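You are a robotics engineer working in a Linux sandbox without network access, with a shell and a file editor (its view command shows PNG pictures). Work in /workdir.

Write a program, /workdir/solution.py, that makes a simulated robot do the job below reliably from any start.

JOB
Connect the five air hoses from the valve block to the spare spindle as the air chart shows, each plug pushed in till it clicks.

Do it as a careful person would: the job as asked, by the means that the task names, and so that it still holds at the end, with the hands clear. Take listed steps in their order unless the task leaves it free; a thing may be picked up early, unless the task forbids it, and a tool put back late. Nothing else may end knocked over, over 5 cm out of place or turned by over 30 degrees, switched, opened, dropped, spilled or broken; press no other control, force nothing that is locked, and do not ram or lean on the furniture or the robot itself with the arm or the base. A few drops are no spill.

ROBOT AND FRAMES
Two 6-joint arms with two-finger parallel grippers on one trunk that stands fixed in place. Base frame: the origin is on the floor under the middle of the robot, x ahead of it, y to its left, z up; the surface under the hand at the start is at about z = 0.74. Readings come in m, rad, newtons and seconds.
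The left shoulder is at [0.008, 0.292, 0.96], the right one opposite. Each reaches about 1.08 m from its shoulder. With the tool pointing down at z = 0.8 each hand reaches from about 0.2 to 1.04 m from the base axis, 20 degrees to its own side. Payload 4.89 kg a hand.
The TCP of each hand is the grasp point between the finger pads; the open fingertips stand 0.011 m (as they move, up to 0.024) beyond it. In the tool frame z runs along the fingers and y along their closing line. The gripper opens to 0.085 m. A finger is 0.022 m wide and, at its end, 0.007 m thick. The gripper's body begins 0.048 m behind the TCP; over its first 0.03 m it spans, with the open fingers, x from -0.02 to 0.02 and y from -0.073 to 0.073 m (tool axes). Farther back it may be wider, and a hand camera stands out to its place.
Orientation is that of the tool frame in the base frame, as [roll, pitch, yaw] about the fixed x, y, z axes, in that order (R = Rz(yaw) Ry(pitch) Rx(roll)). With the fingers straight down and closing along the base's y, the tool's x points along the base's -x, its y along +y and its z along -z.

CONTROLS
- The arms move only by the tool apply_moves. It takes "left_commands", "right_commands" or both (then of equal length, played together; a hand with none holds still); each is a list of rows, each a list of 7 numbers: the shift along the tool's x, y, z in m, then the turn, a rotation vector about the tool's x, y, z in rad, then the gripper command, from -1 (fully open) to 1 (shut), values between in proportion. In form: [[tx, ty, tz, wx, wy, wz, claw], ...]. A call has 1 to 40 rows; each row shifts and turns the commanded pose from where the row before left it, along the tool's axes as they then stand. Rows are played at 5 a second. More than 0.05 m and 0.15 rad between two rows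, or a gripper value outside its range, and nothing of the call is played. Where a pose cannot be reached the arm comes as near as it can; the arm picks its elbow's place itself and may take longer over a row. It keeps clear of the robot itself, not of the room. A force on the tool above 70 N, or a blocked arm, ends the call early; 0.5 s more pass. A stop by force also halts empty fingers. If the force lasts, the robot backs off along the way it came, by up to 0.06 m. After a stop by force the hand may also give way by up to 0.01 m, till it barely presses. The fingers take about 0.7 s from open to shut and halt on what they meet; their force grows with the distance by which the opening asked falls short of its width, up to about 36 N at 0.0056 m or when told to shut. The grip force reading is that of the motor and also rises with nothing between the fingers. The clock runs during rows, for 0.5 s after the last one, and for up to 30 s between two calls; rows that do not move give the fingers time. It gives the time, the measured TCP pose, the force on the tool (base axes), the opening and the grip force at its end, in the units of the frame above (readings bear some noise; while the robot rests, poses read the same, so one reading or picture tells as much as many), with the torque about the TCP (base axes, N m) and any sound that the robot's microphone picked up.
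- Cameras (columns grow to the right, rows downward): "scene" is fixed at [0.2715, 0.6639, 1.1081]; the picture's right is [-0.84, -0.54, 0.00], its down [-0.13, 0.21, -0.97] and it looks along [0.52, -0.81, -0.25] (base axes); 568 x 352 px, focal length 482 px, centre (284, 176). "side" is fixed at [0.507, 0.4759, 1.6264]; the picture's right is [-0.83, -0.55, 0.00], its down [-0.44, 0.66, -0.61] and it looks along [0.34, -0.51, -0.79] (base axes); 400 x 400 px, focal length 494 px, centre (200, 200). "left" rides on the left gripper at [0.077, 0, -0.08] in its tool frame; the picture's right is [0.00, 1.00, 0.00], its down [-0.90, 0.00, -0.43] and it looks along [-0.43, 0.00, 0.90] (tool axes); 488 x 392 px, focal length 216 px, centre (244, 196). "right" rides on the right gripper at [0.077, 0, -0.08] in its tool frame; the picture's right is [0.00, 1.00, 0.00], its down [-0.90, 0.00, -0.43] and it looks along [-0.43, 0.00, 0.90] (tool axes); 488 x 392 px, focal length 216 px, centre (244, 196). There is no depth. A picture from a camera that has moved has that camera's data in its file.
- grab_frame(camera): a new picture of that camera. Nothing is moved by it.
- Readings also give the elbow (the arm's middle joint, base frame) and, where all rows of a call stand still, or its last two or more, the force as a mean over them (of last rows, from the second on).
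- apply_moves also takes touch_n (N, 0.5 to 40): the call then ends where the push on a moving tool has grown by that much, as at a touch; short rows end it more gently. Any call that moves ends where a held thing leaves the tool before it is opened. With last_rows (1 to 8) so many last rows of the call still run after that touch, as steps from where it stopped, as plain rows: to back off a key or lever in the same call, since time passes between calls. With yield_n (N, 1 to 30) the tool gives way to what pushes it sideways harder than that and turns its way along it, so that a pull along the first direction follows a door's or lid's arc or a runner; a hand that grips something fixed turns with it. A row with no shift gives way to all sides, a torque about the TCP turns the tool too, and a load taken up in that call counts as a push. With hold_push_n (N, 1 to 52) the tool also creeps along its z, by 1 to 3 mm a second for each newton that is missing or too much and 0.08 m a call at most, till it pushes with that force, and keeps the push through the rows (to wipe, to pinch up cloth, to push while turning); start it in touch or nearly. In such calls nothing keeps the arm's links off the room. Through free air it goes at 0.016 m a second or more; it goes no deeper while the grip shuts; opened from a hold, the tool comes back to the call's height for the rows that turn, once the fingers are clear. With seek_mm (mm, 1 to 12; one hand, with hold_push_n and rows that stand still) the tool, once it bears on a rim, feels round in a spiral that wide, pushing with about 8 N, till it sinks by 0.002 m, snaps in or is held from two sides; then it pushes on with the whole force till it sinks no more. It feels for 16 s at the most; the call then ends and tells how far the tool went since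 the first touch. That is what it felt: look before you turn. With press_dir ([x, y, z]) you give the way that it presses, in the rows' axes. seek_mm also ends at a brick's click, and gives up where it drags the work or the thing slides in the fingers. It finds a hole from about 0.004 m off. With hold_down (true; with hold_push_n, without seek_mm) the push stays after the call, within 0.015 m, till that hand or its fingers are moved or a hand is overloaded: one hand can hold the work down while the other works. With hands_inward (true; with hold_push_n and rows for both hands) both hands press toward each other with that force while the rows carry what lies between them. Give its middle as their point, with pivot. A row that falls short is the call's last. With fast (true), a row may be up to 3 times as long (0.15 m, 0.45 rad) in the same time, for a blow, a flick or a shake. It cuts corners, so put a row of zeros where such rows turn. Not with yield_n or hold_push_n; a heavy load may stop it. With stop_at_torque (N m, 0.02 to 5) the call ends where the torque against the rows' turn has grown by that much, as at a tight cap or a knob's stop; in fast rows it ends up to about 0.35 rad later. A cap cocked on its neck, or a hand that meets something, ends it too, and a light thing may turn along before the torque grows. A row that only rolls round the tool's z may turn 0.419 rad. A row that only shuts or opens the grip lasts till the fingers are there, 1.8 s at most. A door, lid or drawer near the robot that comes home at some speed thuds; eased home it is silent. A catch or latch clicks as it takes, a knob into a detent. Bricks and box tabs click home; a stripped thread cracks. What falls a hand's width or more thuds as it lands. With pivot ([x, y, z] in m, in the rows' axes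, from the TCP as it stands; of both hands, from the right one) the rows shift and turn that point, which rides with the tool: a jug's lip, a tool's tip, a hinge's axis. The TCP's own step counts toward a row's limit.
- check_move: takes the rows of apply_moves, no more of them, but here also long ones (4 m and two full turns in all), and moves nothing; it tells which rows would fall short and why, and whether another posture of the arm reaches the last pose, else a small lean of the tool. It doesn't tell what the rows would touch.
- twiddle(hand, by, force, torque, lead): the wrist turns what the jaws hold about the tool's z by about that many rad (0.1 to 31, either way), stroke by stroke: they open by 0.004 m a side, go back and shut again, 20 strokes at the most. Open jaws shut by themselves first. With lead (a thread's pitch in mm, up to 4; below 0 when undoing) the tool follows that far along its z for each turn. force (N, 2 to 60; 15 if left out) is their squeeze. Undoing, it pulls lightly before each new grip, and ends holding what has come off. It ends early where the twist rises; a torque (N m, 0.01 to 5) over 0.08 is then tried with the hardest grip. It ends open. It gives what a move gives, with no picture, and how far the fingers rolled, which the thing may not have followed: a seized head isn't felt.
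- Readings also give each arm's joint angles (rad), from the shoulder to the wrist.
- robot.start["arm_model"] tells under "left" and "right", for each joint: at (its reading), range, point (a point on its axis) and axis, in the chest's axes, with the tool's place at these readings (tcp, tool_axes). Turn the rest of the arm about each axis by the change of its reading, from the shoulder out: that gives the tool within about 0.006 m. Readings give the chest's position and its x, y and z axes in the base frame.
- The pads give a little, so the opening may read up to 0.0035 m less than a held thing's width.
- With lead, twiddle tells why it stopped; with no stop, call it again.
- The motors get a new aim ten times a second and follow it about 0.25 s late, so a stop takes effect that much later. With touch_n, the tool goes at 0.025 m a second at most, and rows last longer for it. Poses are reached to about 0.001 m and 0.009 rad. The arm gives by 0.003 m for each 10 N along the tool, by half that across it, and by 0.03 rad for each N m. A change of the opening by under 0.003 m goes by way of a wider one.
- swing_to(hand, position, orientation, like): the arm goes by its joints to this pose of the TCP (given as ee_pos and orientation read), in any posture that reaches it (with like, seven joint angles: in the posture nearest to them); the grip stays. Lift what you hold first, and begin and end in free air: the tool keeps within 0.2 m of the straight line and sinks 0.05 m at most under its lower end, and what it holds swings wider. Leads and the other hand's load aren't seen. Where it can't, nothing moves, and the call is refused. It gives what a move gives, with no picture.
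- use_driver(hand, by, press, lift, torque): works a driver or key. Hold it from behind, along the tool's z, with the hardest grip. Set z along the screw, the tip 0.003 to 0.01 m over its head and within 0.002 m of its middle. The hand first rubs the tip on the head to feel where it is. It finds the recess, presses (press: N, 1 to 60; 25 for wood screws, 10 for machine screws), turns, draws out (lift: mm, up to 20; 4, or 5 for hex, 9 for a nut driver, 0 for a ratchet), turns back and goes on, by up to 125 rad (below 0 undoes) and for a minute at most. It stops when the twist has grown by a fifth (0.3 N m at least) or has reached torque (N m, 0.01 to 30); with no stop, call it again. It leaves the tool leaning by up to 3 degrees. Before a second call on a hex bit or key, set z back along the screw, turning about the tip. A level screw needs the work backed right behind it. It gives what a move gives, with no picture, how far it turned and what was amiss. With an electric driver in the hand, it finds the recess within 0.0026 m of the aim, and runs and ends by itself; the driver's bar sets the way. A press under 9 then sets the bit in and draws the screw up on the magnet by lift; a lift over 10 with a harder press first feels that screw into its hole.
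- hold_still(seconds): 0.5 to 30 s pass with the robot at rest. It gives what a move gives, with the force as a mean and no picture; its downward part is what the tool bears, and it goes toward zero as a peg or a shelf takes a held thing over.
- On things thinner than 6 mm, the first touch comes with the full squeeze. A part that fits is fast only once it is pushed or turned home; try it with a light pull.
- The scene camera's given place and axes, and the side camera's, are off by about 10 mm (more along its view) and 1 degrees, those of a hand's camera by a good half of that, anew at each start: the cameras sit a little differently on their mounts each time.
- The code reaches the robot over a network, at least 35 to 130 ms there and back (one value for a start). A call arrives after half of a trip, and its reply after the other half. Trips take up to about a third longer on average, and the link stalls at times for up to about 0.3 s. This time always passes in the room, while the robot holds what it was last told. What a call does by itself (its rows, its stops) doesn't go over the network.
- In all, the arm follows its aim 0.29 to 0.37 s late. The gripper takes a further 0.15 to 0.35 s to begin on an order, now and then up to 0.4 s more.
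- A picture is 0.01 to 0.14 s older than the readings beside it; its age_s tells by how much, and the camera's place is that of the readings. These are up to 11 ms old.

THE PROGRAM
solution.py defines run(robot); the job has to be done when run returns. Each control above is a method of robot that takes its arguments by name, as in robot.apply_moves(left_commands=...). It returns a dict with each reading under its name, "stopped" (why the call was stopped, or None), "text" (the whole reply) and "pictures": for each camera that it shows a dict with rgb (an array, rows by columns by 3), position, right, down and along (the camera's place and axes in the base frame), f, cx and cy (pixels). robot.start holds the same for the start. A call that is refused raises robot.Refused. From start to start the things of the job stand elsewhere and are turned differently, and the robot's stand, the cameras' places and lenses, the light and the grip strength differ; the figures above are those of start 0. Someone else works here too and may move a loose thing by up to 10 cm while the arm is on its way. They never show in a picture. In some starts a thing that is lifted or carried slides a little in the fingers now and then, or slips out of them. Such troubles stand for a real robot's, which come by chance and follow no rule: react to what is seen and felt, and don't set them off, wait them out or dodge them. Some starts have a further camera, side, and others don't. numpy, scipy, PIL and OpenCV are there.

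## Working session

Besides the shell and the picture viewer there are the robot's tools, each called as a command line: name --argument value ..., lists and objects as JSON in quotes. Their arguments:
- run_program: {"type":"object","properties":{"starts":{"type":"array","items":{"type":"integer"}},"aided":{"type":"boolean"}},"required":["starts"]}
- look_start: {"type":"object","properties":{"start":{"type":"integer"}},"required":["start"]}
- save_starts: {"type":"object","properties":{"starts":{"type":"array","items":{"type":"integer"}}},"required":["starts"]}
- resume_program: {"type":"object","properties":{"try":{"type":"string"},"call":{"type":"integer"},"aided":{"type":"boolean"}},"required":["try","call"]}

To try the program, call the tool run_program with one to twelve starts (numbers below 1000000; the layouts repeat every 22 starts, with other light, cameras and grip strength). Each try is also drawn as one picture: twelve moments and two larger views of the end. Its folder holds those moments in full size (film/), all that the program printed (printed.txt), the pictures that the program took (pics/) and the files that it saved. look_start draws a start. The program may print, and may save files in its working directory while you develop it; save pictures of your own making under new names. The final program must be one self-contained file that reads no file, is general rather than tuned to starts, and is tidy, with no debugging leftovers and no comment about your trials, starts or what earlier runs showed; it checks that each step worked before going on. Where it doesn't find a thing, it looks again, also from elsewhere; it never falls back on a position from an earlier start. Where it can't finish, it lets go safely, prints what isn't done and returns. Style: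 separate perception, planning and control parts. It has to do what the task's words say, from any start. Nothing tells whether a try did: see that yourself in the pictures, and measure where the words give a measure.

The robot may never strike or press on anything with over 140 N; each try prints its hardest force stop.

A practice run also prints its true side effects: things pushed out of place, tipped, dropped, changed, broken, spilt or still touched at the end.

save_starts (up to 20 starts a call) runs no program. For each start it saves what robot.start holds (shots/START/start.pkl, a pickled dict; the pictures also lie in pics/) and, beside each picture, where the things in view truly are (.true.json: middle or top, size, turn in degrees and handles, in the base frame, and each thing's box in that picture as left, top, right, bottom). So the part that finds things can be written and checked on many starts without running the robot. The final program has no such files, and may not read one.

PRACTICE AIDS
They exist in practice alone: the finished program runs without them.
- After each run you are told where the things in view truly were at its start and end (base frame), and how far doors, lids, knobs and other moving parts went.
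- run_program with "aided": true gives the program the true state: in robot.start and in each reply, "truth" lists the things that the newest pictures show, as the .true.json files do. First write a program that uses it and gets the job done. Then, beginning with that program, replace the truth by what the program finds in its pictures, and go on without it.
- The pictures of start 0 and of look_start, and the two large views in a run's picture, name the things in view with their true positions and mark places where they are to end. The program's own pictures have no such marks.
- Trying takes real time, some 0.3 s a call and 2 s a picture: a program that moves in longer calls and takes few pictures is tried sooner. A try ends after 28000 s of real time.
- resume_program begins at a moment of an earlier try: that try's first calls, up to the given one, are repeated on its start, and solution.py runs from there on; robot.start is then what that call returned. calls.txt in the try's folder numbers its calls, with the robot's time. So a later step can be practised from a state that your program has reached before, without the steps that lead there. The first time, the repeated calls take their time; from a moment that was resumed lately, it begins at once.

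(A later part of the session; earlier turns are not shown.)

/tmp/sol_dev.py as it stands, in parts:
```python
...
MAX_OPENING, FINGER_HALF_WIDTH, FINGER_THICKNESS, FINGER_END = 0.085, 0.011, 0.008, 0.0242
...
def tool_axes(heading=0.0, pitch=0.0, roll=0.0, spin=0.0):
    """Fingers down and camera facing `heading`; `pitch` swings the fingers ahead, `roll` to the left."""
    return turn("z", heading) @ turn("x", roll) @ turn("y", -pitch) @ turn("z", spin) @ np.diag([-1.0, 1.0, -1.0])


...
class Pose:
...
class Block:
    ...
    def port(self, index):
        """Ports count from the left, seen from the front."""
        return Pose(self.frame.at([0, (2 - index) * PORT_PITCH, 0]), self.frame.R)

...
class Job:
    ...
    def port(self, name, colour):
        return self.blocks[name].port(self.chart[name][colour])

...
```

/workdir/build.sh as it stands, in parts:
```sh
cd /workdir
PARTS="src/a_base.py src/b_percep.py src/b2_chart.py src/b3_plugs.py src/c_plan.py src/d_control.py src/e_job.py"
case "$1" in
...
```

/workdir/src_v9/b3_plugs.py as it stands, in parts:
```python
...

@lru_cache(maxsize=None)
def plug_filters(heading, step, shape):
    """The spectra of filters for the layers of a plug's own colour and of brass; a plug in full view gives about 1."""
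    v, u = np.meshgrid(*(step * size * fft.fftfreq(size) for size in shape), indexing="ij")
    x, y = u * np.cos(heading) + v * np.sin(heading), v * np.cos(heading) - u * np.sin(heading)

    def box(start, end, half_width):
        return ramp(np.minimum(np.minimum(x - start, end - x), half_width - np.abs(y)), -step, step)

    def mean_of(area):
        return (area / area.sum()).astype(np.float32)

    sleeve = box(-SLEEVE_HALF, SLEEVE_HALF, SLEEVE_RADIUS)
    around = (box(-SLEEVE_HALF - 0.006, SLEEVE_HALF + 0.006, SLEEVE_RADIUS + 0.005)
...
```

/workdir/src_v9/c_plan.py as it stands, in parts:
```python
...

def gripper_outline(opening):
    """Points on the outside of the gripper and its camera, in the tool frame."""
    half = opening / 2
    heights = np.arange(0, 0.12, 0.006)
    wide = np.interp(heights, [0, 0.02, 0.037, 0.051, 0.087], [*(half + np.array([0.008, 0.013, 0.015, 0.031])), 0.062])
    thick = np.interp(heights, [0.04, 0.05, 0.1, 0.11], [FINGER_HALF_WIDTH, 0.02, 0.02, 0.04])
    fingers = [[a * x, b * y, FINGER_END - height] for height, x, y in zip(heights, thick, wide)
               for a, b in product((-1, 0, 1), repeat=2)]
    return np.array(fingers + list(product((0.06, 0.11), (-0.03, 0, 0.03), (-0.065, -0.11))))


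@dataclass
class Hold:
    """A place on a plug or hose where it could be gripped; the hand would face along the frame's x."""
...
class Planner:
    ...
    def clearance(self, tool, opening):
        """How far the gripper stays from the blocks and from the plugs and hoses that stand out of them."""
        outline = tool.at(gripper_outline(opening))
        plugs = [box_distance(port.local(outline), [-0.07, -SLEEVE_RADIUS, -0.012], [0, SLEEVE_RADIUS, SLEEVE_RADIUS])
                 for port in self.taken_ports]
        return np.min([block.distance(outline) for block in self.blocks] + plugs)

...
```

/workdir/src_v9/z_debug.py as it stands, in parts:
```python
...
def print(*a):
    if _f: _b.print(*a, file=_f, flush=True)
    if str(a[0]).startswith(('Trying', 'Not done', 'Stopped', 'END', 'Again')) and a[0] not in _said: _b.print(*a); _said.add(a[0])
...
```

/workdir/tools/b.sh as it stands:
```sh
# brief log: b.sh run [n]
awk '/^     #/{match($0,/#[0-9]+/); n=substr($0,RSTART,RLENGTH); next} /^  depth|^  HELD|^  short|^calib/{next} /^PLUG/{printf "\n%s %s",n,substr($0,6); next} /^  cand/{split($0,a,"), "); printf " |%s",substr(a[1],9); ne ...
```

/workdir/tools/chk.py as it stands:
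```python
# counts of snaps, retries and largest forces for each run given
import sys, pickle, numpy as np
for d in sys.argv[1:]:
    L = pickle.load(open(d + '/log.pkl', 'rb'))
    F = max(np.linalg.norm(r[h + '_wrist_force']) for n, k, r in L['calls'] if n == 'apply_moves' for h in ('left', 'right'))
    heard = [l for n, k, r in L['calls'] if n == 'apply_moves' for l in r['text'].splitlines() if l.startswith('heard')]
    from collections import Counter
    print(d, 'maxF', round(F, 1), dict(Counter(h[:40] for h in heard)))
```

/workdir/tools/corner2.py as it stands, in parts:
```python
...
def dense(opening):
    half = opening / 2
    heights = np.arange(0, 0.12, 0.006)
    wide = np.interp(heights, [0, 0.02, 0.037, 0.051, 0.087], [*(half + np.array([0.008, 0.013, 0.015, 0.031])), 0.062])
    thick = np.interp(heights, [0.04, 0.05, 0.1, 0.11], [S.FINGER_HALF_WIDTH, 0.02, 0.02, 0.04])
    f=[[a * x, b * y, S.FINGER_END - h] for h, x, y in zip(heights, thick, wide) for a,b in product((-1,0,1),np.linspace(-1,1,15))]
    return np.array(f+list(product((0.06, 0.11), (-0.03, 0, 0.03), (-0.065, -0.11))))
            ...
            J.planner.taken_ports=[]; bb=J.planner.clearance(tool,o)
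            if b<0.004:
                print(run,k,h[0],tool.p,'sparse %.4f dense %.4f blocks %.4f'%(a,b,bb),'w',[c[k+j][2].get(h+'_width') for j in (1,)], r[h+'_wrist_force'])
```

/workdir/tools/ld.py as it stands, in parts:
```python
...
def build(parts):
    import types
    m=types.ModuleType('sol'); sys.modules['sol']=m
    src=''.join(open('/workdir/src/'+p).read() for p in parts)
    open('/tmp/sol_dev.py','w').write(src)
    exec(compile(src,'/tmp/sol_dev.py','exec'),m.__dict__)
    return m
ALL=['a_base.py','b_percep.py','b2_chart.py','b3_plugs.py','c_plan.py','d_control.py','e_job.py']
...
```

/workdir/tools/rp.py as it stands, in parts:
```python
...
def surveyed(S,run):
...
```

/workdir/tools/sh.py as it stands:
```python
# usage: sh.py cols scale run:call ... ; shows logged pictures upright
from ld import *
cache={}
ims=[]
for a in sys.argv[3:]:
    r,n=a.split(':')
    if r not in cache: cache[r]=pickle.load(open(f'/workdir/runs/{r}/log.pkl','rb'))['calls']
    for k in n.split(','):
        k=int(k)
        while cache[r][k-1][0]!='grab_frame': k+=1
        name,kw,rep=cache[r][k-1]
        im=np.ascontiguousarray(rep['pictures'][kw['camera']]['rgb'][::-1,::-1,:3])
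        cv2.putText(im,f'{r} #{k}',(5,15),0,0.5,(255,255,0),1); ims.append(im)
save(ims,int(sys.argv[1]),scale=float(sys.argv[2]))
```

```bash
cd /workdir/tools && sed -i 's/for a,b in product((-1,0,1),np.linspace(-1,1,15))\]/for a,b in product(np.linspace(-1,1,9),np.linspace(-1,1,17)) if max(abs(a),abs(b))==1]/; s/heights = np.arange(0, 0.12, 0.006)/heights = np.arange(0, 0.12, 0.004)/; s/if b<0.004:/if b<0.0035:/' corner2.py && python3 corner2.py
```

```text
024_start172 230 r [ 0.855 -0.424  0.778] sparse 0.0051 dense 0.0016 blocks 0.0016 w [0.0] [-0.2, 0.8, 0.6]
024_start172 240 r [ 0.855 -0.425  0.777] sparse 0.0063 dense 0.0025 blocks 0.0025 w [0.0] [-2.8, 0.0, 0.1]
024_start172 250 r [ 0.875 -0.451  0.766] sparse 0.0057 dense 0.0011 blocks 0.0011 w [0.0078] [0.6, 0.1, -0.1]
024_start216 252 r [ 0.854 -0.412  0.768] sparse 0.0043 dense 0.0026 blocks 0.0026 w [0.0161] [-0.5, -0.2, -0.1]
024_start238 210 r [ 0.788 -0.18   0.767] sparse 0.0047 dense 0.0017 blocks 0.0563 w [0.0104] [0.3, 0.2, 0.4]
024_start238 222 r [ 0.782 -0.19   0.764] sparse 0.0036 dense 0.0017 blocks 0.0091 w [0.0094] [0.0, 0.6, 1.2]
024_start238 314 r [ 0.854 -0.422  0.776] sparse 0.0058 dense 0.0018 blocks 0.0018 w [0.0] [-1.5, 1.3, 1.3]
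024_start304 216 r [ 0.858 -0.431  0.767] sparse 0.0033 dense 0.0033 blocks 0.0033 w [0.0158] [0.1, 0.0, 0.8]
024_start348 411 l [ 0.853 -0.018  0.801] sparse -0.0065 dense -0.0069 blocks 0.0111 w [0.0157] [-0.9, 0.4, 2.8]
024_start348 423 l [ 0.867 -0.017  0.799] sparse -0.0074 dense -0.0079 blocks -0.0024 w [0.0309] [-1.1, 0.1, 1.3]
024_start348 505 l [ 0.853 -0.018  0.8  ] sparse -0.0072 dense -0.0071 blocks 0.0110 w [0.0156] [0.0, 0.8, 1.3]
024_start370 226 r [ 0.873 -0.451  0.766] sparse 0.0073 dense 0.0022 blocks 0.0022 w [0.0076] [0.2, -0.2, 1.5]
024_start392 230 r [ 0.854 -0.423  0.776] sparse 0.0062 dense 0.0034 blocks 0.0034 w [0.0001] [-0.3, 0.5, 0.3]
024_start392 240 r [ 0.828 -0.367  0.764] sparse 0.0029 dense 0.0034 blocks 0.0034 w [0.0053] [-0.7, 0.0, 1.1]
024_start414 230 r [ 0.85  -0.422  0.769] sparse 0.0069 dense 0.0028 blocks 0.0028 w [0.0157] [-1.5, -0.2, -0.3]
025_start436 248 r [ 0.854 -0.424  0.776] sparse 0.0060 dense 0.0033 blocks 0.0033 w [0.0] [-2.5, -0.3, 0.8]
025_start436 258 r [ 0.875 -0.449  0.766] sparse 0.0051 dense -0.0001 blocks -0.0001 w [0.0075] [0.3, 0.0, 0.5]
025_start458 234 r [ 0.854 -0.432  0.766] sparse 0.0026 dense 0.0018 blocks 0.0018 w [0.0157] [-1.3, 0.4, 0.2]
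025_start480 230 r [ 0.854 -0.417  0.767] sparse 0.0030 dense 0.0024 blocks 0.0024 w [0.0158] [1.0, -0.3, 1.2]
025_start524 217 r [ 0.792 -0.241  0.777] sparse 0.0058 dense 0.0016 blocks 0.0443 w [0.0277] [1.3, -0.1, 1.8]
025_start524 327 r [ 0.856 -0.409  0.774] sparse 0.0043 dense 0.0005 blocks 0.0005 w [0.0] [-0.1, -0.5, -0.2]
025_start524 378 r [ 0.789 -0.195  0.764] sparse 0.0051 dense 0.0015 blocks 0.0436 w [0.0157] [-0.6, -0.1, 0.2]
025_start546 216 r [ 0.793 -0.227  0.764] sparse 0.0071 dense 0.0029 blocks 0.0345 w [0.0158] [0.1, 0.6, 1.4]
025_start590 278 r [ 0.856 -0.424  0.769] sparse 0.0032 dense -0.0003 blocks -0.0003 w [0.016] [0.3, -0.3, 0.6]
025_start612 226 r [ 0.851 -0.411  0.767] sparse 0.0038 dense 0.0031 blocks 0.0031 w [0.0157] [0.1, -0.3, -0.7]
025_start656 210 r [ 0.837 -0.335  0.766] sparse 0.0031 dense 0.0031 blocks 0.0031 w [0.0002] [-0.7, 0.0, 0.7]
025_start656 301 r [ 0.847 -0.415  0.774] sparse 0.0068 dense 0.0026 blocks 0.0026 w [0.0003] [-1.0, 1.0, 1.2]
025_start678 255 r [ 0.855 -0.429  0.774] sparse 0.0069 dense 0.0027 blocks 0.0027 w [0.0001] [-1.0, 0.5, 0.3]
```

```bash
cd /workdir && python3 - <<'E'
p='src/c_plan.py'; s=open(p).read()
old=s[s.index('def gripper_outline(opening):'):s.index('@dataclass\nclass Hold:')]
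new='''@lru_cache(maxsize=None)
def gripper_outline(opening):
    """Points on the outside of the gripper and its camera, in the tool frame; too dense for a corner to slip in."""
    half = opening / 2
    heights = np.arange(0, 0.12, 0.004)
    wide = np.interp(heights, [0, 0.02, 0.037, 0.051, 0.087], [*(half + np.array([0.008, 0.013, 0.015, 0.031])), 0.062])
    thick = np.interp(heights, [0.04, 0.05, 0.1, 0.11], [FINGER_HALF_WIDTH, 0.02, 0.02, 0.04])
    rim = [(a, b) for a, b in product(np.linspace(-1, 1, 9), np.linspace(-1, 1, 17)) if 1 in (abs(a), abs(b))]
    fingers = [[a * x, b * y, FINGER_END - height] for height, x, y in zip(heights, thick, wide) for a, b in rim]
    return np.array(fingers + list(product((0.06, 0.11), (-0.03, 0, 0.03), (-0.065, -0.11))))


'''
s=s.replace(old,new); open(p,'w').write(s)
E
cat build.sh; sh build.sh; cd tools; cat > t_time.py <<'E'
from rp import *
S=build(ALL)
J,V,L=surveyed(S,'025_start524')
J.planner.taken_ports=[b.port(i) for b in J.blocks.values() for i in range(5)]
tool=S.Pose(np.array([0.8,-0.3,0.77]),S.tool_axes())
t=time.process_time()
for i in range(200): J.planner.clearance(tool,0.022)
print((time.process_time()-t)/200)
E
python3 t_time.py
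```

```text
cd /workdir
PARTS="src/a_base.py src/b_percep.py src/b2_chart.py src/b3_plugs.py src/c_plan.py src/d_control.py src/e_job.py"
case "$1" in
  final) cat $PARTS | grep -v '# DEBUG' | python3 -c "import sys; sys.stdout.write(sys.stdin.read().rstrip() + '\n')" > solution.py;;
  fault) cat $PARTS src/z_debug.py src/z_fault.py > solution.py;;
  *) cat $PARTS src/z_debug.py > solution.py;;
esac
python3 -c "import solution"
0.005861481525000001
```

run_program --starts '[1118,1100,1101,1102,1103,1104,1105,1106,1107,1108,1109,700]'

```text
start 1118: the program ran to its end; ended at 621 s after 286 calls; force stops 0; side effects: none; picture: runs/026_start1118/film.png
truly, at the start (base frame, m): green air hose middle [0.667, 0.01, 0.744]; green hose plug middle [0.671, 0.344, 0.748], turned 0.0 degrees; green hose plug middle [0.661, -0.323, 0.748], turned 178.0 degrees; blue air hose middle [0.649, -0.107, 0.744]; blue hose plug middle [0.66, 0.215, 0.748], turned 177.0 degrees; blue hose plug middle [0.639, -0.428, 0.748], turned -1.0 degrees; orange air hose middle [0.746, -0.021, 0.744]; orange hose plug middle [0.746, 0.313, 0.748], turned 1.0 degrees; orange hose plug middle [0.744, -0.354, 0.748], turned 179.0 degrees; red air hose middle [0.763, -0.113, 0.744]; red hose plug middle [0.761, 0.208, 0.748], turned 180.0 degrees; red hose plug middle [0.768, -0.435, 0.748], turned 2.0 degrees; yellow air hose middle [0.824, -0.049, 0.744]; yellow hose plug middle [0.8, 0.284, 0.748], turned 5.0 degrees; yellow hose plug middle [0.846, -0.382, 0.748], turned -177.0 degrees
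truly, at the end (base frame, m): green air hose middle [0.71, -0.074, 0.762]; green hose plug middle [0.864, 0.031, 0.782], turned -86.0 degrees; green hose plug middle [0.864, -0.255, 0.782], turned -91.0 degrees; blue air hose middle [0.732, -0.024, 0.762]; blue hose plug middle [0.864, 0.193, 0.782], turned -89.0 degrees; blue hose plug middle [0.864, -0.201, 0.782], turned -87.0 degrees; orange air hose middle [0.702, -0.162, 0.761]; orange hose plug middle [0.864, -0.023, 0.782], turned -88.0 degrees; orange hose plug middle [0.864, -0.309, 0.782], turned -90.0 degrees; red air hose middle [0.711, -0.009, 0.756]; red hose plug middle [0.864, 0.139, 0.782], turned 68.0 degrees; red hose plug middle [0.864, -0.147, 0.782], turned -94.0 degrees; yellow air hose middle [0.738, -0.136, 0.757]; yellow hose plug middle [0.864, 0.085, 0.782], turned -87.0 degrees; yellow hose plug middle [0.864, -0.363, 0.782], turned -93.0 degrees
Trying again: the orange plug has slid in the fingers.
END t 620.5 calls 286 cpu 59

start 1100: the program ran to its end; ended at 527 s after 252 calls; force stops 0; side effects: none; picture: runs/026_start1100/film.png
truly, at the start (base frame, m): green air hose middle [0.698, -0.087, 0.744]; green hose plug middle [0.765, 0.237, 0.748], turned 166.0 degrees; green hose plug middle [0.693, -0.417, 0.748], turned 8.0 degrees; blue air hose middle [0.66, -0.234, 0.744]; blue hose plug middle [0.68, 0.087, 0.748], turned -2.0 degrees; blue hose plug middle [0.637, -0.555, 0.748], turned 179.0 degrees; orange air hose middle [0.807, -0.29, 0.744]; orange hose plug middle [0.783, 0.04, 0.748], turned 174.0 degrees; orange hose plug middle [0.865, -0.617, 0.748], turned 10.0 degrees; red air hose middle [0.712, -0.098, 0.745]; red hose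 plug middle [0.705, 0.22, 0.748], turned 173.0 degrees; red hose plug middle [0.755, -0.415, 0.748], turned 5.0 degrees; yellow air hose middle [0.85, -0.065, 0.744]; yellow hose plug middle [0.89, 0.266, 0.748], turned -6.0 degrees; yellow hose plug middle [0.801, -0.394, 0.748], turned 179.0 degrees
truly, at the end (base frame, m): green air hose middle [0.71, -0.178, 0.761]; green hose plug middle [0.864, -0.069, 0.782], turned -90.0 degrees; green hose plug middle [0.864, -0.355, 0.782], turned -90.0 degrees; blue air hose middle [0.726, -0.106, 0.769]; blue hose plug middle [0.864, 0.093, 0.782], turned 97.0 degrees; blue hose plug middle [0.864, -0.301, 0.782], turned 88.0 degrees; orange air hose middle [0.744, -0.241, 0.757]; orange hose plug middle [0.864, -0.123, 0.782], turned -86.0 degrees; orange hose plug middle [0.864, -0.409, 0.782], turned -91.0 degrees; red air hose middle [0.709, -0.108, 0.759]; red hose plug middle [0.864, 0.039, 0.781], turned 80.0 degrees; red hose plug middle [0.864, -0.247, 0.782], turned 96.0 degrees; yellow air hose middle [0.733, -0.237, 0.759]; yellow hose plug middle [0.864, -0.015, 0.782], turned -88.0 degrees; yellow hose plug middle [0.864, -0.463, 0.782], turned -91.0 degrees
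Trying again: the blue hose does not lie as it seemed to.
END t 526.8 calls 252 cpu 54

start 1101: the program ran to its end; ended at 501 s after 233 calls; force stops 0; side effects: none; picture: runs/026_start1101/film.png
truly, at the start (base frame, m): green air hose middle [0.658, -0.201, 0.744]; green hose plug middle [0.624, 0.131, 0.748], turned 7.0 degrees; green hose plug middle [0.691, -0.533, 0.748], turned -175.0 degrees; blue air hose middle [0.804, -0.049, 0.744]; blue hose plug middle [0.759, 0.269, 0.748], turned -171.0 degrees; blue hose plug middle [0.85, -0.368, 0.748], turned 7.0 degrees; orange air hose middle [0.695, -0.027, 0.744]; orange hose plug middle [0.65, 0.304, 0.748], turned 9.0 degrees; orange hose plug middle [0.739, -0.357, 0.748], turned -173.0 degrees; red air hose middle [0.781, -0.13, 0.745]; red hose plug middle [0.845, 0.181, 0.748], turned 157.0 degrees; red hose plug middle [0.774, -0.45, 0.748], turned 4.0 degrees; yellow air hose middle [0.849, -0.021, 0.745]; yellow hose plug middle [0.869, 0.31, 0.748], turned 173.0 degrees; yellow hose plug middle [0.785, -0.344, 0.748], turned -26.0 degrees
truly, at the end (base frame, m): green air hose middle [0.702, -0.158, 0.762]; green hose plug middle [0.864, -0.019, 0.782], turned -89.0 degrees; green hose plug middle [0.864, -0.305, 0.782], turned -89.0 degrees; blue air hose middle [0.73, -0.049, 0.757]; blue hose plug middle [0.864, 0.143, 0.782], turned -62.0 degrees; blue hose plug middle [0.864, -0.251, 0.782], turned -92.0 degrees; orange air hose middle [0.703, -0.222, 0.76]; orange hose plug middle [0.864, -0.073, 0.782], turned -90.0 degrees; orange hose plug middle [0.864, -0.359, 0.782], turned -89.0 degrees; red air hose middle [0.715, -0.072, 0.759]; red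 hose plug middle [0.864, 0.089, 0.782], turned -89.0 degrees; red hose plug middle [0.864, -0.197, 0.782], turned -90.0 degrees; yellow air hose middle [0.733, -0.187, 0.759]; yellow hose plug middle [0.864, 0.035, 0.782], turned 88.0 degrees; yellow hose plug middle [0.864, -0.413, 0.782], turned 119.0 degrees
END t 501.2 calls 233 cpu 50

start 1102: the program ran to its end; ended at 601 s after 278 calls; force stops 0; side effects: none; picture: runs/026_start1102/film.png
truly, at the start (base frame, m): green air hose middle [0.635, -0.057, 0.744]; green hose plug middle [0.625, 0.277, 0.748], turned 3.0 degrees; green hose plug middle [0.643, -0.39, 0.748], turned -179.0 degrees; blue air hose middle [0.704, 0.03, 0.744]; blue hose plug middle [0.709, 0.352, 0.748], turned 178.0 degrees; blue hose plug middle [0.701, -0.291, 0.748], turned 0.0 degrees; orange air hose middle [0.736, -0.084, 0.744]; orange hose plug middle [0.735, 0.249, 0.748], turned 1.0 degrees; orange hose plug middle [0.735, -0.418, 0.748], turned 179.0 degrees; red air hose middle [0.821, 0.016, 0.744]; red hose plug middle [0.797, 0.334, 0.748], turned 178.0 degrees; red hose plug middle [0.855, -0.302, 0.748], turned -1.0 degrees; yellow air hose middle [0.842, -0.094, 0.746]; yellow hose plug middle [0.855, 0.237, 0.748], turned -172.0 degrees; yellow hose plug middle [0.827, -0.425, 0.748], turned 5.0 degrees
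truly, at the end (base frame, m): green air hose middle [0.702, -0.109, 0.762]; green hose plug middle [0.864, 0.031, 0.782], turned 13.0 degrees; green hose plug middle [0.864, -0.255, 0.782], turned -91.0 degrees; blue air hose middle [0.726, -0.003, 0.764]; blue hose plug middle [0.864, 0.193, 0.782], turned -84.0 degrees; blue hose plug middle [0.864, -0.201, 0.782], turned -94.0 degrees; orange air hose middle [0.705, -0.189, 0.76]; orange hose plug middle [0.864, -0.023, 0.782], turned -89.0 degrees; orange hose plug middle [0.864, -0.309, 0.782], turned -90.0 degrees; red air hose middle [0.718, -0.024, 0.756]; red hose plug middle [0.864, 0.139, 0.782], turned 87.0 degrees; red hose plug middle [0.864, -0.147, 0.782], turned 80.0 degrees; yellow air hose middle [0.732, -0.133, 0.76]; yellow hose plug middle [0.864, 0.085, 0.782], turned -45.0 degrees; yellow hose plug middle [0.864, -0.363, 0.782], turned -88.0 degrees
Trying again: the red plug has slid in the fingers.
END t 600.8 calls 278 cpu 57

start 1103: the program ran to its end; ended at 623 s after 274 calls; force stops 0; side effects: none; picture: runs/026_start1103/film.png
truly, at the start (base frame, m): green air hose middle [0.627, 0.015, 0.744]; green hose plug middle [0.623, 0.349, 0.748], turned 2.0 degrees; green hose plug middle [0.629, -0.318, 0.748], turned 180.0 degrees; blue air hose middle [0.685, -0.157, 0.744]; blue hose plug middle [0.699, 0.165, 0.748], turned 149.0 degrees; blue hose plug middle [0.672, -0.478, 0.748], turned 6.0 degrees; orange air hose middle [0.824, -0.184, 0.745]; orange hose plug middle [0.856, 0.146, 0.748], turned 3.0 degrees; orange hose plug middle [0.766, -0.511, 0.748], turned 174.0 degrees; red air hose middle [0.754, -0.023, 0.744]; red hose plug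 middle [0.732, 0.297, 0.748], turned 5.0 degrees; red hose plug middle [0.751, -0.343, 0.748], turned 171.0 degrees; yellow air hose middle [0.806, -0.095, 0.744]; yellow hose plug middle [0.811, 0.237, 0.748], turned 1.0 degrees; yellow hose plug middle [0.805, -0.428, 0.748], turned 174.0 degrees
truly, at the end (base frame, m): green air hose middle [0.719, -0.097, 0.762]; green hose plug middle [0.864, 0.031, 0.782], turned -85.0 degrees; green hose plug middle [0.864, -0.255, 0.782], turned 94.0 degrees; blue air hose middle [0.725, -0.011, 0.764]; blue hose plug middle [0.864, 0.193, 0.782], turned -75.0 degrees; blue hose plug middle [0.864, -0.201, 0.781], turned -94.0 degrees; orange air hose middle [0.702, -0.177, 0.758]; orange hose plug middle [0.864, -0.023, 0.782], turned -88.0 degrees; orange hose plug middle [0.864, -0.309, 0.782], turned -92.0 degrees; red air hose middle [0.71, -0.001, 0.757]; red hose plug middle [0.864, 0.139, 0.782], turned -86.0 degrees; red hose plug middle [0.864, -0.147, 0.782], turned -90.0 degrees; yellow air hose middle [0.737, -0.135, 0.757]; yellow hose plug middle [0.864, 0.085, 0.782], turned 89.0 degrees; yellow hose plug middle [0.864, -0.363, 0.782], turned -94.0 degrees
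END t 622.5 calls 274 cpu 55

start 1104: the program ran to its end; ended at 605 s after 273 calls; force stops 0; side effects: none; picture: runs/026_start1104/film.png
truly, at the start (base frame, m): green air hose middle [0.672, -0.134, 0.744]; green hose plug middle [0.633, 0.196, 0.748], turned 7.0 degrees; green hose plug middle [0.721, -0.463, 0.748], turned -175.0 degrees; blue air hose middle [0.673, 0.07, 0.745]; blue hose plug middle [0.654, 0.39, 0.748], turned -178.0 degrees; blue hose plug middle [0.656, -0.247, 0.748], turned -31.0 degrees; orange air hose middle [0.712, -0.019, 0.744]; orange hose plug middle [0.704, 0.315, 0.748], turned 2.0 degrees; orange hose plug middle [0.719, -0.352, 0.748], turned -180.0 degrees; red air hose middle [0.788, 0.072, 0.744]; red hose plug middle [0.828, 0.39, 0.748], turned 174.0 degrees; red hose plug middle [0.692, -0.229, 0.754], turned -13.0 degrees; yellow air hose middle [0.814, -0.06, 0.744]; yellow hose plug middle [0.864, 0.27, 0.748], turned -8.0 degrees; yellow hose plug middle [0.76, -0.389, 0.748], turned 169.0 degrees
truly, at the end (base frame, m): green air hose middle [0.702, -0.059, 0.759]; green hose plug middle [0.864, 0.081, 0.782], turned -35.0 degrees; green hose plug middle [0.864, -0.205, 0.782], turned -95.0 degrees; blue air hose middle [0.727, 0.04, 0.759]; blue hose plug middle [0.864, 0.243, 0.782], turned 84.0 degrees; blue hose plug middle [0.864, -0.151, 0.782], turned -94.0 degrees; orange air hose middle [0.729, -0.067, 0.764]; orange hose plug middle [0.864, 0.027, 0.782], turned -89.0 degrees; orange hose plug middle [0.864, -0.259, 0.782], turned -91.0 degrees; red air hose middle [0.711, 0.063, 0.759]; red hose plug middle [0.864, 0.189, 0.782], turned 84.0 degrees;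 red hose plug middle [0.864, -0.097, 0.782], turned -90.0 degrees; yellow air hose middle [0.733, -0.087, 0.757]; yellow hose plug middle [0.864, 0.135, 0.782], turned -84.0 degrees; yellow hose plug middle [0.864, -0.313, 0.782], turned -92.0 degrees
Trying again: the red plug did not click in.
END t 604.5 calls 273 cpu 57

start 1105: the program ran to its end; ended at 1116 s after 535 calls; force stops 0; side effects: none; picture: runs/026_start1105/film.png
truly, at the start (base frame, m): green air hose middle [0.662, -0.16, 0.744]; green hose plug middle [0.642, 0.173, 0.748], turned 4.0 degrees; green hose plug middle [0.68, -0.493, 0.748], turned -178.0 degrees; blue air hose middle [0.681, -0.055, 0.744]; blue hose plug middle [0.675, 0.266, 0.748], turned -180.0 degrees; blue hose plug middle [0.689, -0.377, 0.748], turned 2.0 degrees; orange air hose middle [0.741, -0.054, 0.745]; orange hose plug middle [0.779, 0.276, 0.748], turned -15.0 degrees; orange hose plug middle [0.724, -0.387, 0.748], turned 177.0 degrees; red air hose middle [0.766, -0.133, 0.744]; red hose plug middle [0.791, 0.186, 0.748], turned 171.0 degrees; red hose plug middle [0.764, -0.454, 0.748], turned -1.0 degrees; yellow air hose middle [0.779, 0.032, 0.745]; yellow hose plug middle [0.729, 0.362, 0.748], turned -174.0 degrees; yellow hose plug middle [0.818, -0.298, 0.748], turned 4.0 degrees
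truly, at the end (base frame, m): green air hose middle [0.713, -0.071, 0.762]; green hose plug middle [0.864, 0.031, 0.782], turned -88.0 degrees; green hose plug middle [0.863, -0.255, 0.781], turned -95.0 degrees; blue air hose middle [0.727, -0.01, 0.761]; blue hose plug middle [0.864, 0.193, 0.782], turned -84.0 degrees; blue hose plug middle [0.864, -0.201, 0.782], turned -86.0 degrees; orange air hose middle [0.702, -0.164, 0.759]; orange hose plug middle [0.864, -0.023, 0.782], turned -90.0 degrees; orange hose plug middle [0.864, -0.309, 0.782], turned -90.0 degrees; red air hose middle [0.716, -0.024, 0.756]; red hose plug middle [0.864, 0.139, 0.782], turned 26.0 degrees; red hose plug middle [0.864, -0.147, 0.782], turned -93.0 degrees; yellow air hose middle [0.735, -0.138, 0.757]; yellow hose plug middle [0.864, 0.085, 0.782], turned 88.0 degrees; yellow hose plug middle [0.864, -0.363, 0.782], turned -97.0 degrees
Trying again: the blue plug has slid in the fingers.
Trying again: the hose is caught.
Trying again: the blue hose does not lie as it seemed to.
Trying again: the blue hose can't be gripped as it lies.
Trying again: the fingers came down on something.
END t 1116.0 calls 535 cpu 117

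start 1106: the program ran to its end; ended at 566 s after 260 calls; force stops 0; side effects: none; picture: runs/026_start1106/film.png
truly, at the start (base frame, m): green air hose middle [0.637, -0.005, 0.744]; green hose plug middle [0.653, 0.328, 0.748], turned -2.0 degrees; green hose plug middle [0.619, -0.338, 0.748], turned 176.0 degrees; blue air hose middle [0.672, -0.043, 0.744]; blue hose plug middle [0.686, 0.278, 0.748], turned 0.0 degrees; blue hose plug middle [0.654, -0.364, 0.748], turned 176.0 degrees; orange air hose middle [0.709, 0.022, 0.744]; orange hose plug middle [0.701, 0.355, 0.748], turned -176.0 degrees; orange hose plug middle [0.717, -0.311, 0.748], turned 2.0 degrees; red air hose middle [0.763, -0.028, 0.746]; red hose plug middle [0.79, 0.292, 0.748], turned 175.0 degrees; red hose plug middle [0.784, -0.346, 0.748], turned 11.0 degrees; yellow air hose middle [0.771, 0.076, 0.744]; yellow hose plug middle [0.751, 0.402, 0.748], turned -11.0 degrees; yellow hose plug middle [0.792, -0.25, 0.748], turned 170.0 degrees
truly, at the end (base frame, m): green air hose middle [0.704, -0.031, 0.761]; green hose plug middle [0.864, 0.131, 0.782], turned -88.0 degrees; green hose plug middle [0.864, -0.155, 0.782], turned -90.0 degrees; blue air hose middle [0.726, 0.096, 0.765]; blue hose plug middle [0.864, 0.292, 0.782], turned 44.0 degrees; blue hose plug middle [0.864, -0.101, 0.782], turned -92.0 degrees; orange air hose middle [0.703, -0.069, 0.759]; orange hose plug middle [0.864, 0.077, 0.782], turned 85.0 degrees; orange hose plug middle [0.864, -0.209, 0.782], turned -80.0 degrees; red air hose middle [0.724, 0.055, 0.759]; red hose plug middle [0.864, 0.239, 0.782], turned 87.0 degrees; red hose plug middle [0.864,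 -0.047, 0.782], turned 99.0 degrees; yellow air hose middle [0.737, -0.022, 0.759]; yellow hose plug middle [0.864, 0.185, 0.782], turned -89.0 degrees; yellow hose plug middle [0.864, -0.263, 0.782], turned -92.0 degrees
END t 565.6 calls 260 cpu 52

start 1107: the program ran to its end; ended at 572 s after 263 calls; force stops 0; side effects: none; picture: runs/026_start1107/film.png
truly, at the start (base frame, m): green air hose middle [0.638, -0.107, 0.744]; green hose plug middle [0.628, 0.226, 0.748], turned 7.0 degrees; green hose plug middle [0.632, -0.441, 0.748], turned 178.0 degrees; blue air hose middle [0.673, -0.09, 0.744]; blue hose plug middle [0.699, 0.229, 0.748], turned 173.0 degrees; blue hose plug middle [0.676, -0.411, 0.748], turned 0.0 degrees; orange air hose middle [0.855, -0.008, 0.744]; orange hose plug middle [0.851, 0.325, 0.748], turned 1.0 degrees; orange hose plug middle [0.856, -0.342, 0.748], turned 180.0 degrees; red air hose middle [0.709, -0.002, 0.746]; red hose plug middle [0.646, 0.312, 0.748], turned -173.0 degrees; red hose plug middle [0.768, -0.317, 0.748], turned 7.0 degrees; yellow air hose middle [0.763, -0.089, 0.744]; yellow hose plug middle [0.768, 0.244, 0.748], turned 0.0 degrees; yellow hose plug middle [0.756, -0.423, 0.748], turned 178.0 degrees
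truly, at the end (base frame, m): green air hose middle [0.702, -0.117, 0.76]; green hose plug middle [0.864, 0.031, 0.782], turned -86.0 degrees; green hose plug middle [0.864, -0.255, 0.782], turned -93.0 degrees; blue air hose middle [0.726, 0.0, 0.766]; blue hose plug middle [0.864, 0.193, 0.782], turned -70.0 degrees; blue hose plug middle [0.864, -0.201, 0.782], turned -93.0 degrees; orange air hose middle [0.706, -0.192, 0.758]; orange hose plug middle [0.864, -0.023, 0.782], turned -88.0 degrees; orange hose plug middle [0.864, -0.309, 0.782], turned -91.0 degrees; red air hose middle [0.711, -0.007, 0.759]; red hose plug middle [0.864, 0.139, 0.782], turned 89.0 degrees; red hose plug middle [0.864, -0.147, 0.782], turned 90.0 degrees; yellow air hose middle [0.734, -0.137, 0.757]; yellow hose plug middle [0.864, 0.085, 0.782], turned -70.0 degrees; yellow hose plug middle [0.864, -0.363, 0.782], turned -94.0 degrees
END t 572.0 calls 263 cpu 56

start 1108: the program ran to its end; ended at 509 s after 232 calls; force stops 0; side effects: none; picture: runs/026_start1108/film.png
truly, at the start (base frame, m): green air hose middle [0.638, -0.069, 0.744]; green hose plug middle [0.643, 0.264, 0.748], turned 0.0 degrees; green hose plug middle [0.631, -0.403, 0.748], turned 178.0 degrees; blue air hose middle [0.68, -0.035, 0.744]; blue hose plug middle [0.689, 0.287, 0.748], turned 150.0 degrees; blue hose plug middle [0.67, -0.356, 0.748], turned 7.0 degrees; orange air hose middle [0.86, -0.202, 0.744]; orange hose plug middle [0.841, 0.131, 0.748], turned 0.0 degrees; orange hose plug middle [0.877, -0.534, 0.748], turned -178.0 degrees; red air hose middle [0.804, -0.101, 0.744]; red hose plug middle [0.756, 0.217, 0.748], turned 10.0 degrees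; red hose plug middle [0.844, -0.419, 0.748], turned -177.0 degrees; yellow air hose middle [0.851, 0.014, 0.746]; yellow hose plug middle [0.891, 0.345, 0.748], turned -3.0 degrees; yellow hose plug middle [0.801, -0.316, 0.748], turned 172.0 degrees
truly, at the end (base frame, m): green air hose middle [0.703, -0.102, 0.761]; green hose plug middle [0.864, 0.031, 0.782], turned -88.0 degrees; green hose plug middle [0.864, -0.255, 0.782], turned -91.0 degrees; blue air hose middle [0.726, -0.004, 0.766]; blue hose plug middle [0.864, 0.193, 0.782], turned -83.0 degrees; blue hose plug middle [0.864, -0.201, 0.782], turned -90.0 degrees; orange air hose middle [0.713, -0.195, 0.759]; orange hose plug middle [0.864, -0.023, 0.782], turned -89.0 degrees; orange hose plug middle [0.864, -0.309, 0.782], turned -91.0 degrees; red air hose middle [0.715, -0.027, 0.758]; red hose plug middle [0.864, 0.139, 0.782], turned 47.0 degrees; red hose plug middle [0.864, -0.147, 0.782], turned -95.0 degrees; yellow air hose middle [0.735, -0.126, 0.762]; yellow hose plug middle [0.864, 0.085, 0.782], turned 86.0 degrees; yellow hose plug middle [0.864, -0.363, 0.782], turned -88.0 degrees
END t 509.4 calls 232 cpu 48

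start 1109: the program ran to its end; ended at 567 s after 262 calls; force stops 0; side effects: none; picture: runs/026_start1109/film.png
truly, at the start (base frame, m): green air hose middle [0.64, -0.13, 0.744]; green hose plug middle [0.645, 0.204, 0.748], turned 0.0 degrees; green hose plug middle [0.633, -0.463, 0.748], turned 178.0 degrees; blue air hose middle [0.707, 0.012, 0.745]; blue hose plug middle [0.73, 0.331, 0.748], turned 5.0 degrees; blue hose plug middle [0.675, -0.307, 0.748], turned 179.0 degrees; orange air hose middle [0.704, -0.042, 0.744]; orange hose plug middle [0.689, 0.289, 0.748], turned -4.0 degrees; orange hose plug middle [0.722, -0.372, 0.748], turned 175.0 degrees; red air hose middle [0.763, -0.046, 0.744]; red hose plug middle [0.769, 0.276, 0.748], turned 178.0 degrees; red hose plug middle [0.759, -0.367, 0.748], turned 0.0 degrees; yellow air hose middle [0.841, 0.001, 0.744]; yellow hose plug middle [0.819, 0.334, 0.748], turned 5.0 degrees; yellow hose plug middle [0.862, -0.332, 0.748], turned -177.0 degrees
truly, at the end (base frame, m): green air hose middle [0.704, -0.134, 0.766]; green hose plug middle [0.864, 0.031, 0.782], turned -88.0 degrees; green hose plug middle [0.864, -0.255, 0.782], turned -89.0 degrees; blue air hose middle [0.725, -0.004, 0.765]; blue hose plug middle [0.864, 0.193, 0.782], turned -89.0 degrees; blue hose plug middle [0.864, -0.201, 0.782], turned -91.0 degrees; orange air hose middle [0.708, -0.137, 0.759]; orange hose plug middle [0.864, -0.023, 0.782], turned -90.0 degrees; orange hose plug middle [0.864, -0.309, 0.782], turned -91.0 degrees; red air hose middle [0.711, -0.016, 0.757]; red hose plug middle [0.864, 0.139, 0.782], turned -63.0 degrees; red hose plug middle [0.864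, -0.147, 0.782], turned -93.0 degrees; yellow air hose middle [0.733, -0.137, 0.758]; yellow hose plug middle [0.864, 0.085, 0.782], turned -90.0 degrees; yellow hose plug middle [0.864, -0.363, 0.782], turned -91.0 degrees
END t 566.8 calls 262 cpu 56

start 700: the program ran to its end; ended at 661 s after 298 calls; force stops 0; side effects: none; picture: runs/026_start700/film.png
truly, at the start (base frame, m): green air hose middle [0.667, 0.01, 0.744]; green hose plug middle [0.671, 0.344, 0.748], turned 0.0 degrees; green hose plug middle [0.661, -0.323, 0.748], turned 178.0 degrees; blue air hose middle [0.649, -0.107, 0.744]; blue hose plug middle [0.66, 0.215, 0.748], turned 177.0 degrees; blue hose plug middle [0.639, -0.428, 0.748], turned -1.0 degrees; orange air hose middle [0.746, -0.021, 0.744]; orange hose plug middle [0.746, 0.313, 0.748], turned 1.0 degrees; orange hose plug middle [0.744, -0.354, 0.748], turned 179.0 degrees; red air hose middle [0.763, -0.113, 0.744]; red hose plug middle [0.761, 0.208, 0.748], turned 180.0 degrees; red hose plug middle [0.768, -0.435, 0.748], turned 2.0 degrees; yellow air hose middle [0.824, -0.049, 0.744]; yellow hose plug middle [0.8, 0.284, 0.748], turned 5.0 degrees; yellow hose plug middle [0.846, -0.382, 0.748], turned -177.0 degrees
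truly, at the end (base frame, m): green air hose middle [0.703, -0.105, 0.759]; green hose plug middle [0.864, 0.031, 0.782], turned -87.0 degrees; green hose plug middle [0.864, -0.255, 0.782], turned -92.0 degrees; blue air hose middle [0.727, -0.012, 0.761]; blue hose plug middle [0.864, 0.193, 0.782], turned -89.0 degrees; blue hose plug middle [0.864, -0.201, 0.782], turned -91.0 degrees; orange air hose middle [0.726, -0.124, 0.763]; orange hose plug middle [0.864, -0.023, 0.782], turned -89.0 degrees; orange hose plug middle [0.864, -0.309, 0.782], turned -91.0 degrees; red air hose middle [0.711, -0.007, 0.756]; red hose plug middle [0.864, 0.139, 0.782], turned 59.0 degrees; red hose plug middle [0.864, -0.147, 0.781], turned -100.0 degrees; yellow air hose middle [0.735, -0.136, 0.757]; yellow hose plug middle [0.864, 0.085, 0.782], turned -87.0 degrees; yellow hose plug middle [0.865, -0.363, 0.782], turned -90.0 degrees
Trying again: the fingers came down on something.
END t 660.5 calls 298 cpu 61
```

```bash
cd /workdir && python3 tools/chk.py runs/026_* ; sh tools/b.sh 026_start1105 | cut -c1-330
```

```text
runs/026_start1100 maxF 6.0 {'heard: snap': 10}
runs/026_start1101 maxF 5.7 {'heard: snap': 10}
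runs/026_start1102 maxF 6.3 {'heard: snap': 10, 'heard: thud': 1}
runs/026_start1103 maxF 7.2 {'heard: snap': 10, 'heard: thud': 1}
runs/026_start1104 maxF 24.8 {'heard: snap': 10}
runs/026_start1105 maxF 25.2 {'heard: snap': 10}
runs/026_start1106 maxF 22.8 {'heard: snap': 10}
runs/026_start1107 maxF 5.9 {'heard: snap': 10}
runs/026_start1108 maxF 7.3 {'heard: snap': 10}
runs/026_start1109 maxF 4.4 {'heard: snap': 10}
runs/026_start1118 maxF 22.2 {'heard: snap': 10}
runs/026_start700 maxF 20.1 {'heard: snap': 10, 'heard: thud': 1}
 ; edge {'r': [], 'o': [(0.47, 0.136)], 'y': [], 'g': [(0.68, 0.094)], 'b': [(0.69, 0.104)]} |(0.84, [0.778, 0.275], 1.31
#25 valve orange 0 |(0.85, [0.779, 0.275], 1.31 c0.89 ; grasp l [0.777 0.271] [ 0. 0. -1.] h 1.31 r 0.008 o 28 cost 0.0 fit 0 ; edge {'r': [], 'o': [], 'y': [], 'g': [(0.66, 0.094)], 'b': [(0.62, 0.1)]} |(0.8, [0.642, 0.17], 1.64
#44 valve green 0 |(0.81, [0.642, 0.17], 1.61 c0.83 ; grasp l [0.642 0.168] [ 0. 0. -1.] h 1.61 r 0.008 o 28 cost 0.0 fit 0 ; edge {'r': [], 'o': [], 'y': [], 'g': [(0.67, 0.094)], 'b': [(0.61, 0.102)]} |(0.79, [0.729, 0.361], 1.68
#63 valve yellow 0 |(0.79, [0.73, 0.36], 1.68 c0.84 ; grasp l [0.729 0.356] [ 0. 0. -1.] h 1.68 r 0.008 o 28 cost 0.0 fit 0 ; edge {'r': [], 'o': [], 'y': [], 'g': [(0.67, 0.094)], 'b': [(0.61, 0.102)]} |(0.81, [0.79, 0.183], 1.43
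#82 valve red 0 |(0.81, [0.79, 0.184], 1.43 c0.86 ; grasp l [0.789 0.182] [ 0. 0. -1.] h 1.43 r 0.008 o 28 cost 0.0 fit 0 ; edge {'r': [], 'o': [], 'y': [], 'g': [(0.67, 0.094)], 'b': [(0.61, 0.102)]}
#99 valve blue 0 |(0.81, [0.674, 0.262], 1.57 c0.84 ; grasp l [0.673 0.259] [ 0. 0. -1.] h 1.54 r 0.008 o 28 cost 0.0 fit 0 ; edge {'r': [], 'o': [], 'y': [], 'g': [(0.66, 0.094)], 'b': [(0.58, 0.088)]} |(0.82, [0.761, -0.421], -1.57)]
#119 spindle red 0 |(0.85, [0.762, -0.421], -1.57)] c0.87 ; grasp r [ 0.762 -0.418] [ 0. 0. -1.] h -1.57 r 0.008 o 28 cost 0.0 fit 0 ; edge {'r': [], 'o': [], 'y': [], 'g': [(0.66, 0.094)], 'b': [(0.58, 0.09)]} |(0.72, [0.674, -0.349], -1.47
#139 spindle blue 0 |(0.72, [0.674, -0.348], -1.47 c0.76 ; grasp r [ 0.677 -0.378] [ 0. 0. -1.] h -1.47 r 0.0037 o 19 cost 0.19 fit None ; resting [ 0.738 -0.364] -1.47 |(0.79, [0.714, -0.335], -1.24
#153 spindle blue 1 |(0.79, [0.714, -0.335], -1.24 c0.83 ; grasp r [ 0.713 -0.333] [ 0. 0. -1.] h -1.24 r 0.008 o 28 cost 0.18 fit 0 ; resting [ 0.774 -0.352] -1.24 |(0.81, [0.769, -0.354], -1.24
#170 spindle blue 2 |(0.8, [0.77, -0.354], -1.24 c0.84 ; grasp r [ 0.768 -0.351] [ 0. 0. -1.] h -1.24 r 0.008 o 28 cost 0.19 fit 0 ;Trying again: the blue plug has slid in the fingers. ; resting [ 0.714 -0.342] -1.24 |(0.63, [0.712, -0.346], -1.31 |(0.53, [0.7
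#192 spindle blue 3 |(0.62, [0.711, -0.346], -1.31 |(0.53, [0.713, -0.349], -1.31 |(0.74, [0.712, -0.346], -1.31 c0.64 ; hidden 0.8325096 0.5673154 ; grasp r [ 0.719 -0.374] [ 0. 0. -1.] h -1.31 r 0.0037 o 13 cost 0.13 fit None ; resting [ 0.803 -0.303] -1.31 
#210 spindle green 0 |(0.81, [0.685, -0.494], -1.34 c0.83 ; grasp r [ 0.684 -0.49 ] [ 0. 0. -1.] h -1.38 r 0.008 o 28 cost 0.0 fit 0 |(0.74, [0.788, -0.282], -1.12
#228 spindle blue 4 |(0.75, [0.788, -0.282], -1.12 c0.8 ; grasp r [ 0.801 -0.308] [ 0. 0. -1.] h -1.08 r 0.0037 o 19 cost 0.12 fit None ; resting [ 0.791 -0.209] -0.48 |(0.54, [0.752, -0.22], -0.59 |(0.77, [0.752, -0.222], -0.59
#244 spindle blue 5 |(0.54, [0.752, -0.22], -0.59 |(0.77, [0.752, -0.222], -0.59 c0.81 ; grasp r [ 0.749 -0.22 ] [ 0. 0. -1.] h -0.59 r 0.008 o 28 cost 0.07 fit 0 ;Trying again: the hose is caught. ; resting [ 0.782 -0.203] -0.59 |(0.42, [0.722, -0.177], -0.45
#265 spindle blue 6 |(0.43, [0.679, -0.149], 2.44 |(0.5, [0.772, -0.217], -0.59 |(0.68, [0.771, -0.216], -0.75 c0.62 ; hidden 0.84839606 0.65186477 ; grasp r [ 0.769 -0.214] [ 0. 0. -1.] h -0.75 r 0.008 o 28 cost 0.21 fit None ; resting [ 0.762 -0.244] -0.45 |
#287 spindle blue 7 |(0.56, [0.769, -0.237], -0.63 |(0.57, [0.77, -0.236], -0.56 |(0.65, [0.771, -0.235], -0.63 c0.58 ; hidden 0.7987888 0.46536693 ; grasp r [ 0.768 -0.233] [ 0. 0. -1.] h -0.63 r 0.008 o 28 cost 0.16 fit None ; resting [ 0.762 -0.184] -0.33 ;
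#305 spindle orange 0 |(0.82, [0.867, -0.401], -0.59 ; grasp r [ 0.733 -0.3 ] [ 0. 0. -1.] h -0.67 r 0.003 o 18 cost 0.22 fit None ; resting [ 0.651 -0.324] -0.67
#317 spindle orange 1 |(0.85, [0.804, -0.386], -0.23 c0.88 ; grasp r [ 0.831 -0.393] [ 0. 0. -1.] h -0.23 r 0.0037 o 19 cost 0.12 fit None ; resting [ 0.803 -0.492] -0.23
#329 spindle orange 2 |(0.85, [0.777, -0.479], -0.66 c0.89 ; grasp r [ 0.774 -0.476] [ 0. 0. -1.] h -0.66 r 0.008 o 28 cost 0.0 fit 0 |(0.51, [0.76, -0.224], -0.56 |(0.51, [0.76, -0.225], -0.49 |(0.65, [0.761, -0.225], -0.59
#351 spindle blue 8 |(0.51, [0.76, -0.225], -0.59 |(0.5, [0.76, -0.225], -0.49 |(0.65, [0.761, -0.225], -0.59 c0.5 ; hidden 0.8153418 0.4902353 ; grasp r [ 0.783 -0.239] [ 0.12 -0.08 -0.99] h -0.59 r 0.0037 o 19 cost 0.18 fit None ; resting [ 0.782 -0.175] 0.0
#373 spindle blue 9 |(0.48, [0.756, -0.212], -0.52 |(0.51, [0.756, -0.214], -0.49 |(0.55, [0.758, -0.215], 3.04 c0.42 ; hidden 0.6522574 0.36910778 ; grasp r [ 0.667 -0.161] [ 0. 0. -1.] h 2.6 r 0.008 o 28 cost 0.16 fit None ; resting [ 0.738 -0.097] 2.5 |(0.4
#395 spindle blue 10 |(0.42, [0.716, -0.128], -0.72 |(0.53, [0.783, -0.206], -0.82 |(0.57, [0.782, -0.203], -1.08 c0.42 ; hidden 0.5458414 0.15926544 ;Trying again: the blue hose does not lie as it seemed to. |(0.43, [0.725, -0.135], -0.65 |(0.54, [0.783, -0.2
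#409 spindle blue 11 |(0.43, [0.728, -0.137], -0.65 |(0.56, [0.783, -0.206], -0.82 |(0.55, [0.782, -0.203], -1.08 c0.42 ; hidden 0.4722031 0.104287505 ;Trying again: the blue hose does not lie as it seemed to. ; edge {'r': [], 'o': [], 'y': [], 'g': [], 'b': [
#419 spindle yellow 0 |(0.81, [0.803, -0.435], -1.19)] c0.87 ; grasp r [ 0.801 -0.431] [ 0. 0. -1.] h -1.19 r 0.008 o 28 cost 0.0 fit 0 ; gaps {'red': (0.0), 'orange': (0.5), 'yellow': (0.0), 'green': (0.5), 'blue': None} ; gaps {'red': (-0.5), 'orange': (0.0)
#443 spindle blue 0 ; gaps {'blue': None} ; gaps {'blue': None} |(0.43, [0.73, -0.14], -0.65 |(0.57, [0.782, -0.206], -0.82 |(0.55, [0.782, -0.203], -1.08 c0.42 ; hidden 0.5310894 0.12835625 ;Trying again: the blue hose does not lie as it seemed to.
#456 spindle blue 1 |(0.43, [0.715, -0.126], -0.72 |(0.57, [0.783, -0.206], -0.82 |(0.56, [0.783, -0.204], -1.08 ;Trying again: the blue hose can't be gripped as it lies.
#462 spindle blue 2 |(0.43, [0.725, -0.146], -0.82 |(0.57, [0.783, -0.206], -0.82 |(0.57, [0.782, -0.203], -1.08 c0.43 ; hidden 0.5687696 0.1427808 ; grasp r [ 0.662 -0.072] [ 0. 0. -1.] h 2.39 r 0.0037 o 19 cost 0.19 fit None ; resting [ 0.712 -0.078] 2.5
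#478 spindle blue 3 |(0.78, [0.819, -0.213], -0.72 c0.78 ; grasp r [ 0.8 -0.201] [-0.12 0.09 -0.99] h -0.61 r 0.005 o 22 cost 0.15 fit None ; resting [ 0.739 -0.224] -0.91
#490 spindle blue 4 |(0.81, [0.754, -0.243], -0.86 c0.73 ; grasp r [ 0.752 -0.242] [ 0. 0. -1.] h -0.82 r 0.008 o 28 cost 0.07 fit 0 ;Trying again: the fingers came down on something.
#498 spindle blue 5 |(0.8, [0.753, -0.244], -0.86 c0.74 ; grasp r [ 0.771 -0.268] [ 0.09 0.08 -0.99] h -0.86 r 0.0037 o 13 cost 0.15 fit None ; resting [ 0.803 -0.209] -0.86
#510 spindle blue 6 |(0.79, [0.78, -0.191], -0.65 c0.82 ; grasp r [ 0.778 -0.193] [ 0. 0. -1.] h -0.58 r 0.008 o 22 cost 0.07 fit 0 ; gaps {'red': (-0.0), 'orange': (0.5), 'yellow': (-0.0), 'green': (1.0), 'blue': (-0.0)} ; gaps {'red': (-1.1), 'orange': (-0.1
```

```bash
cd /workdir/tools && python3 sh.py 4 0.95 026_start1105:139,142,153,156,170,173,192,210,228,244,265,351
```

```text
(no output)
```

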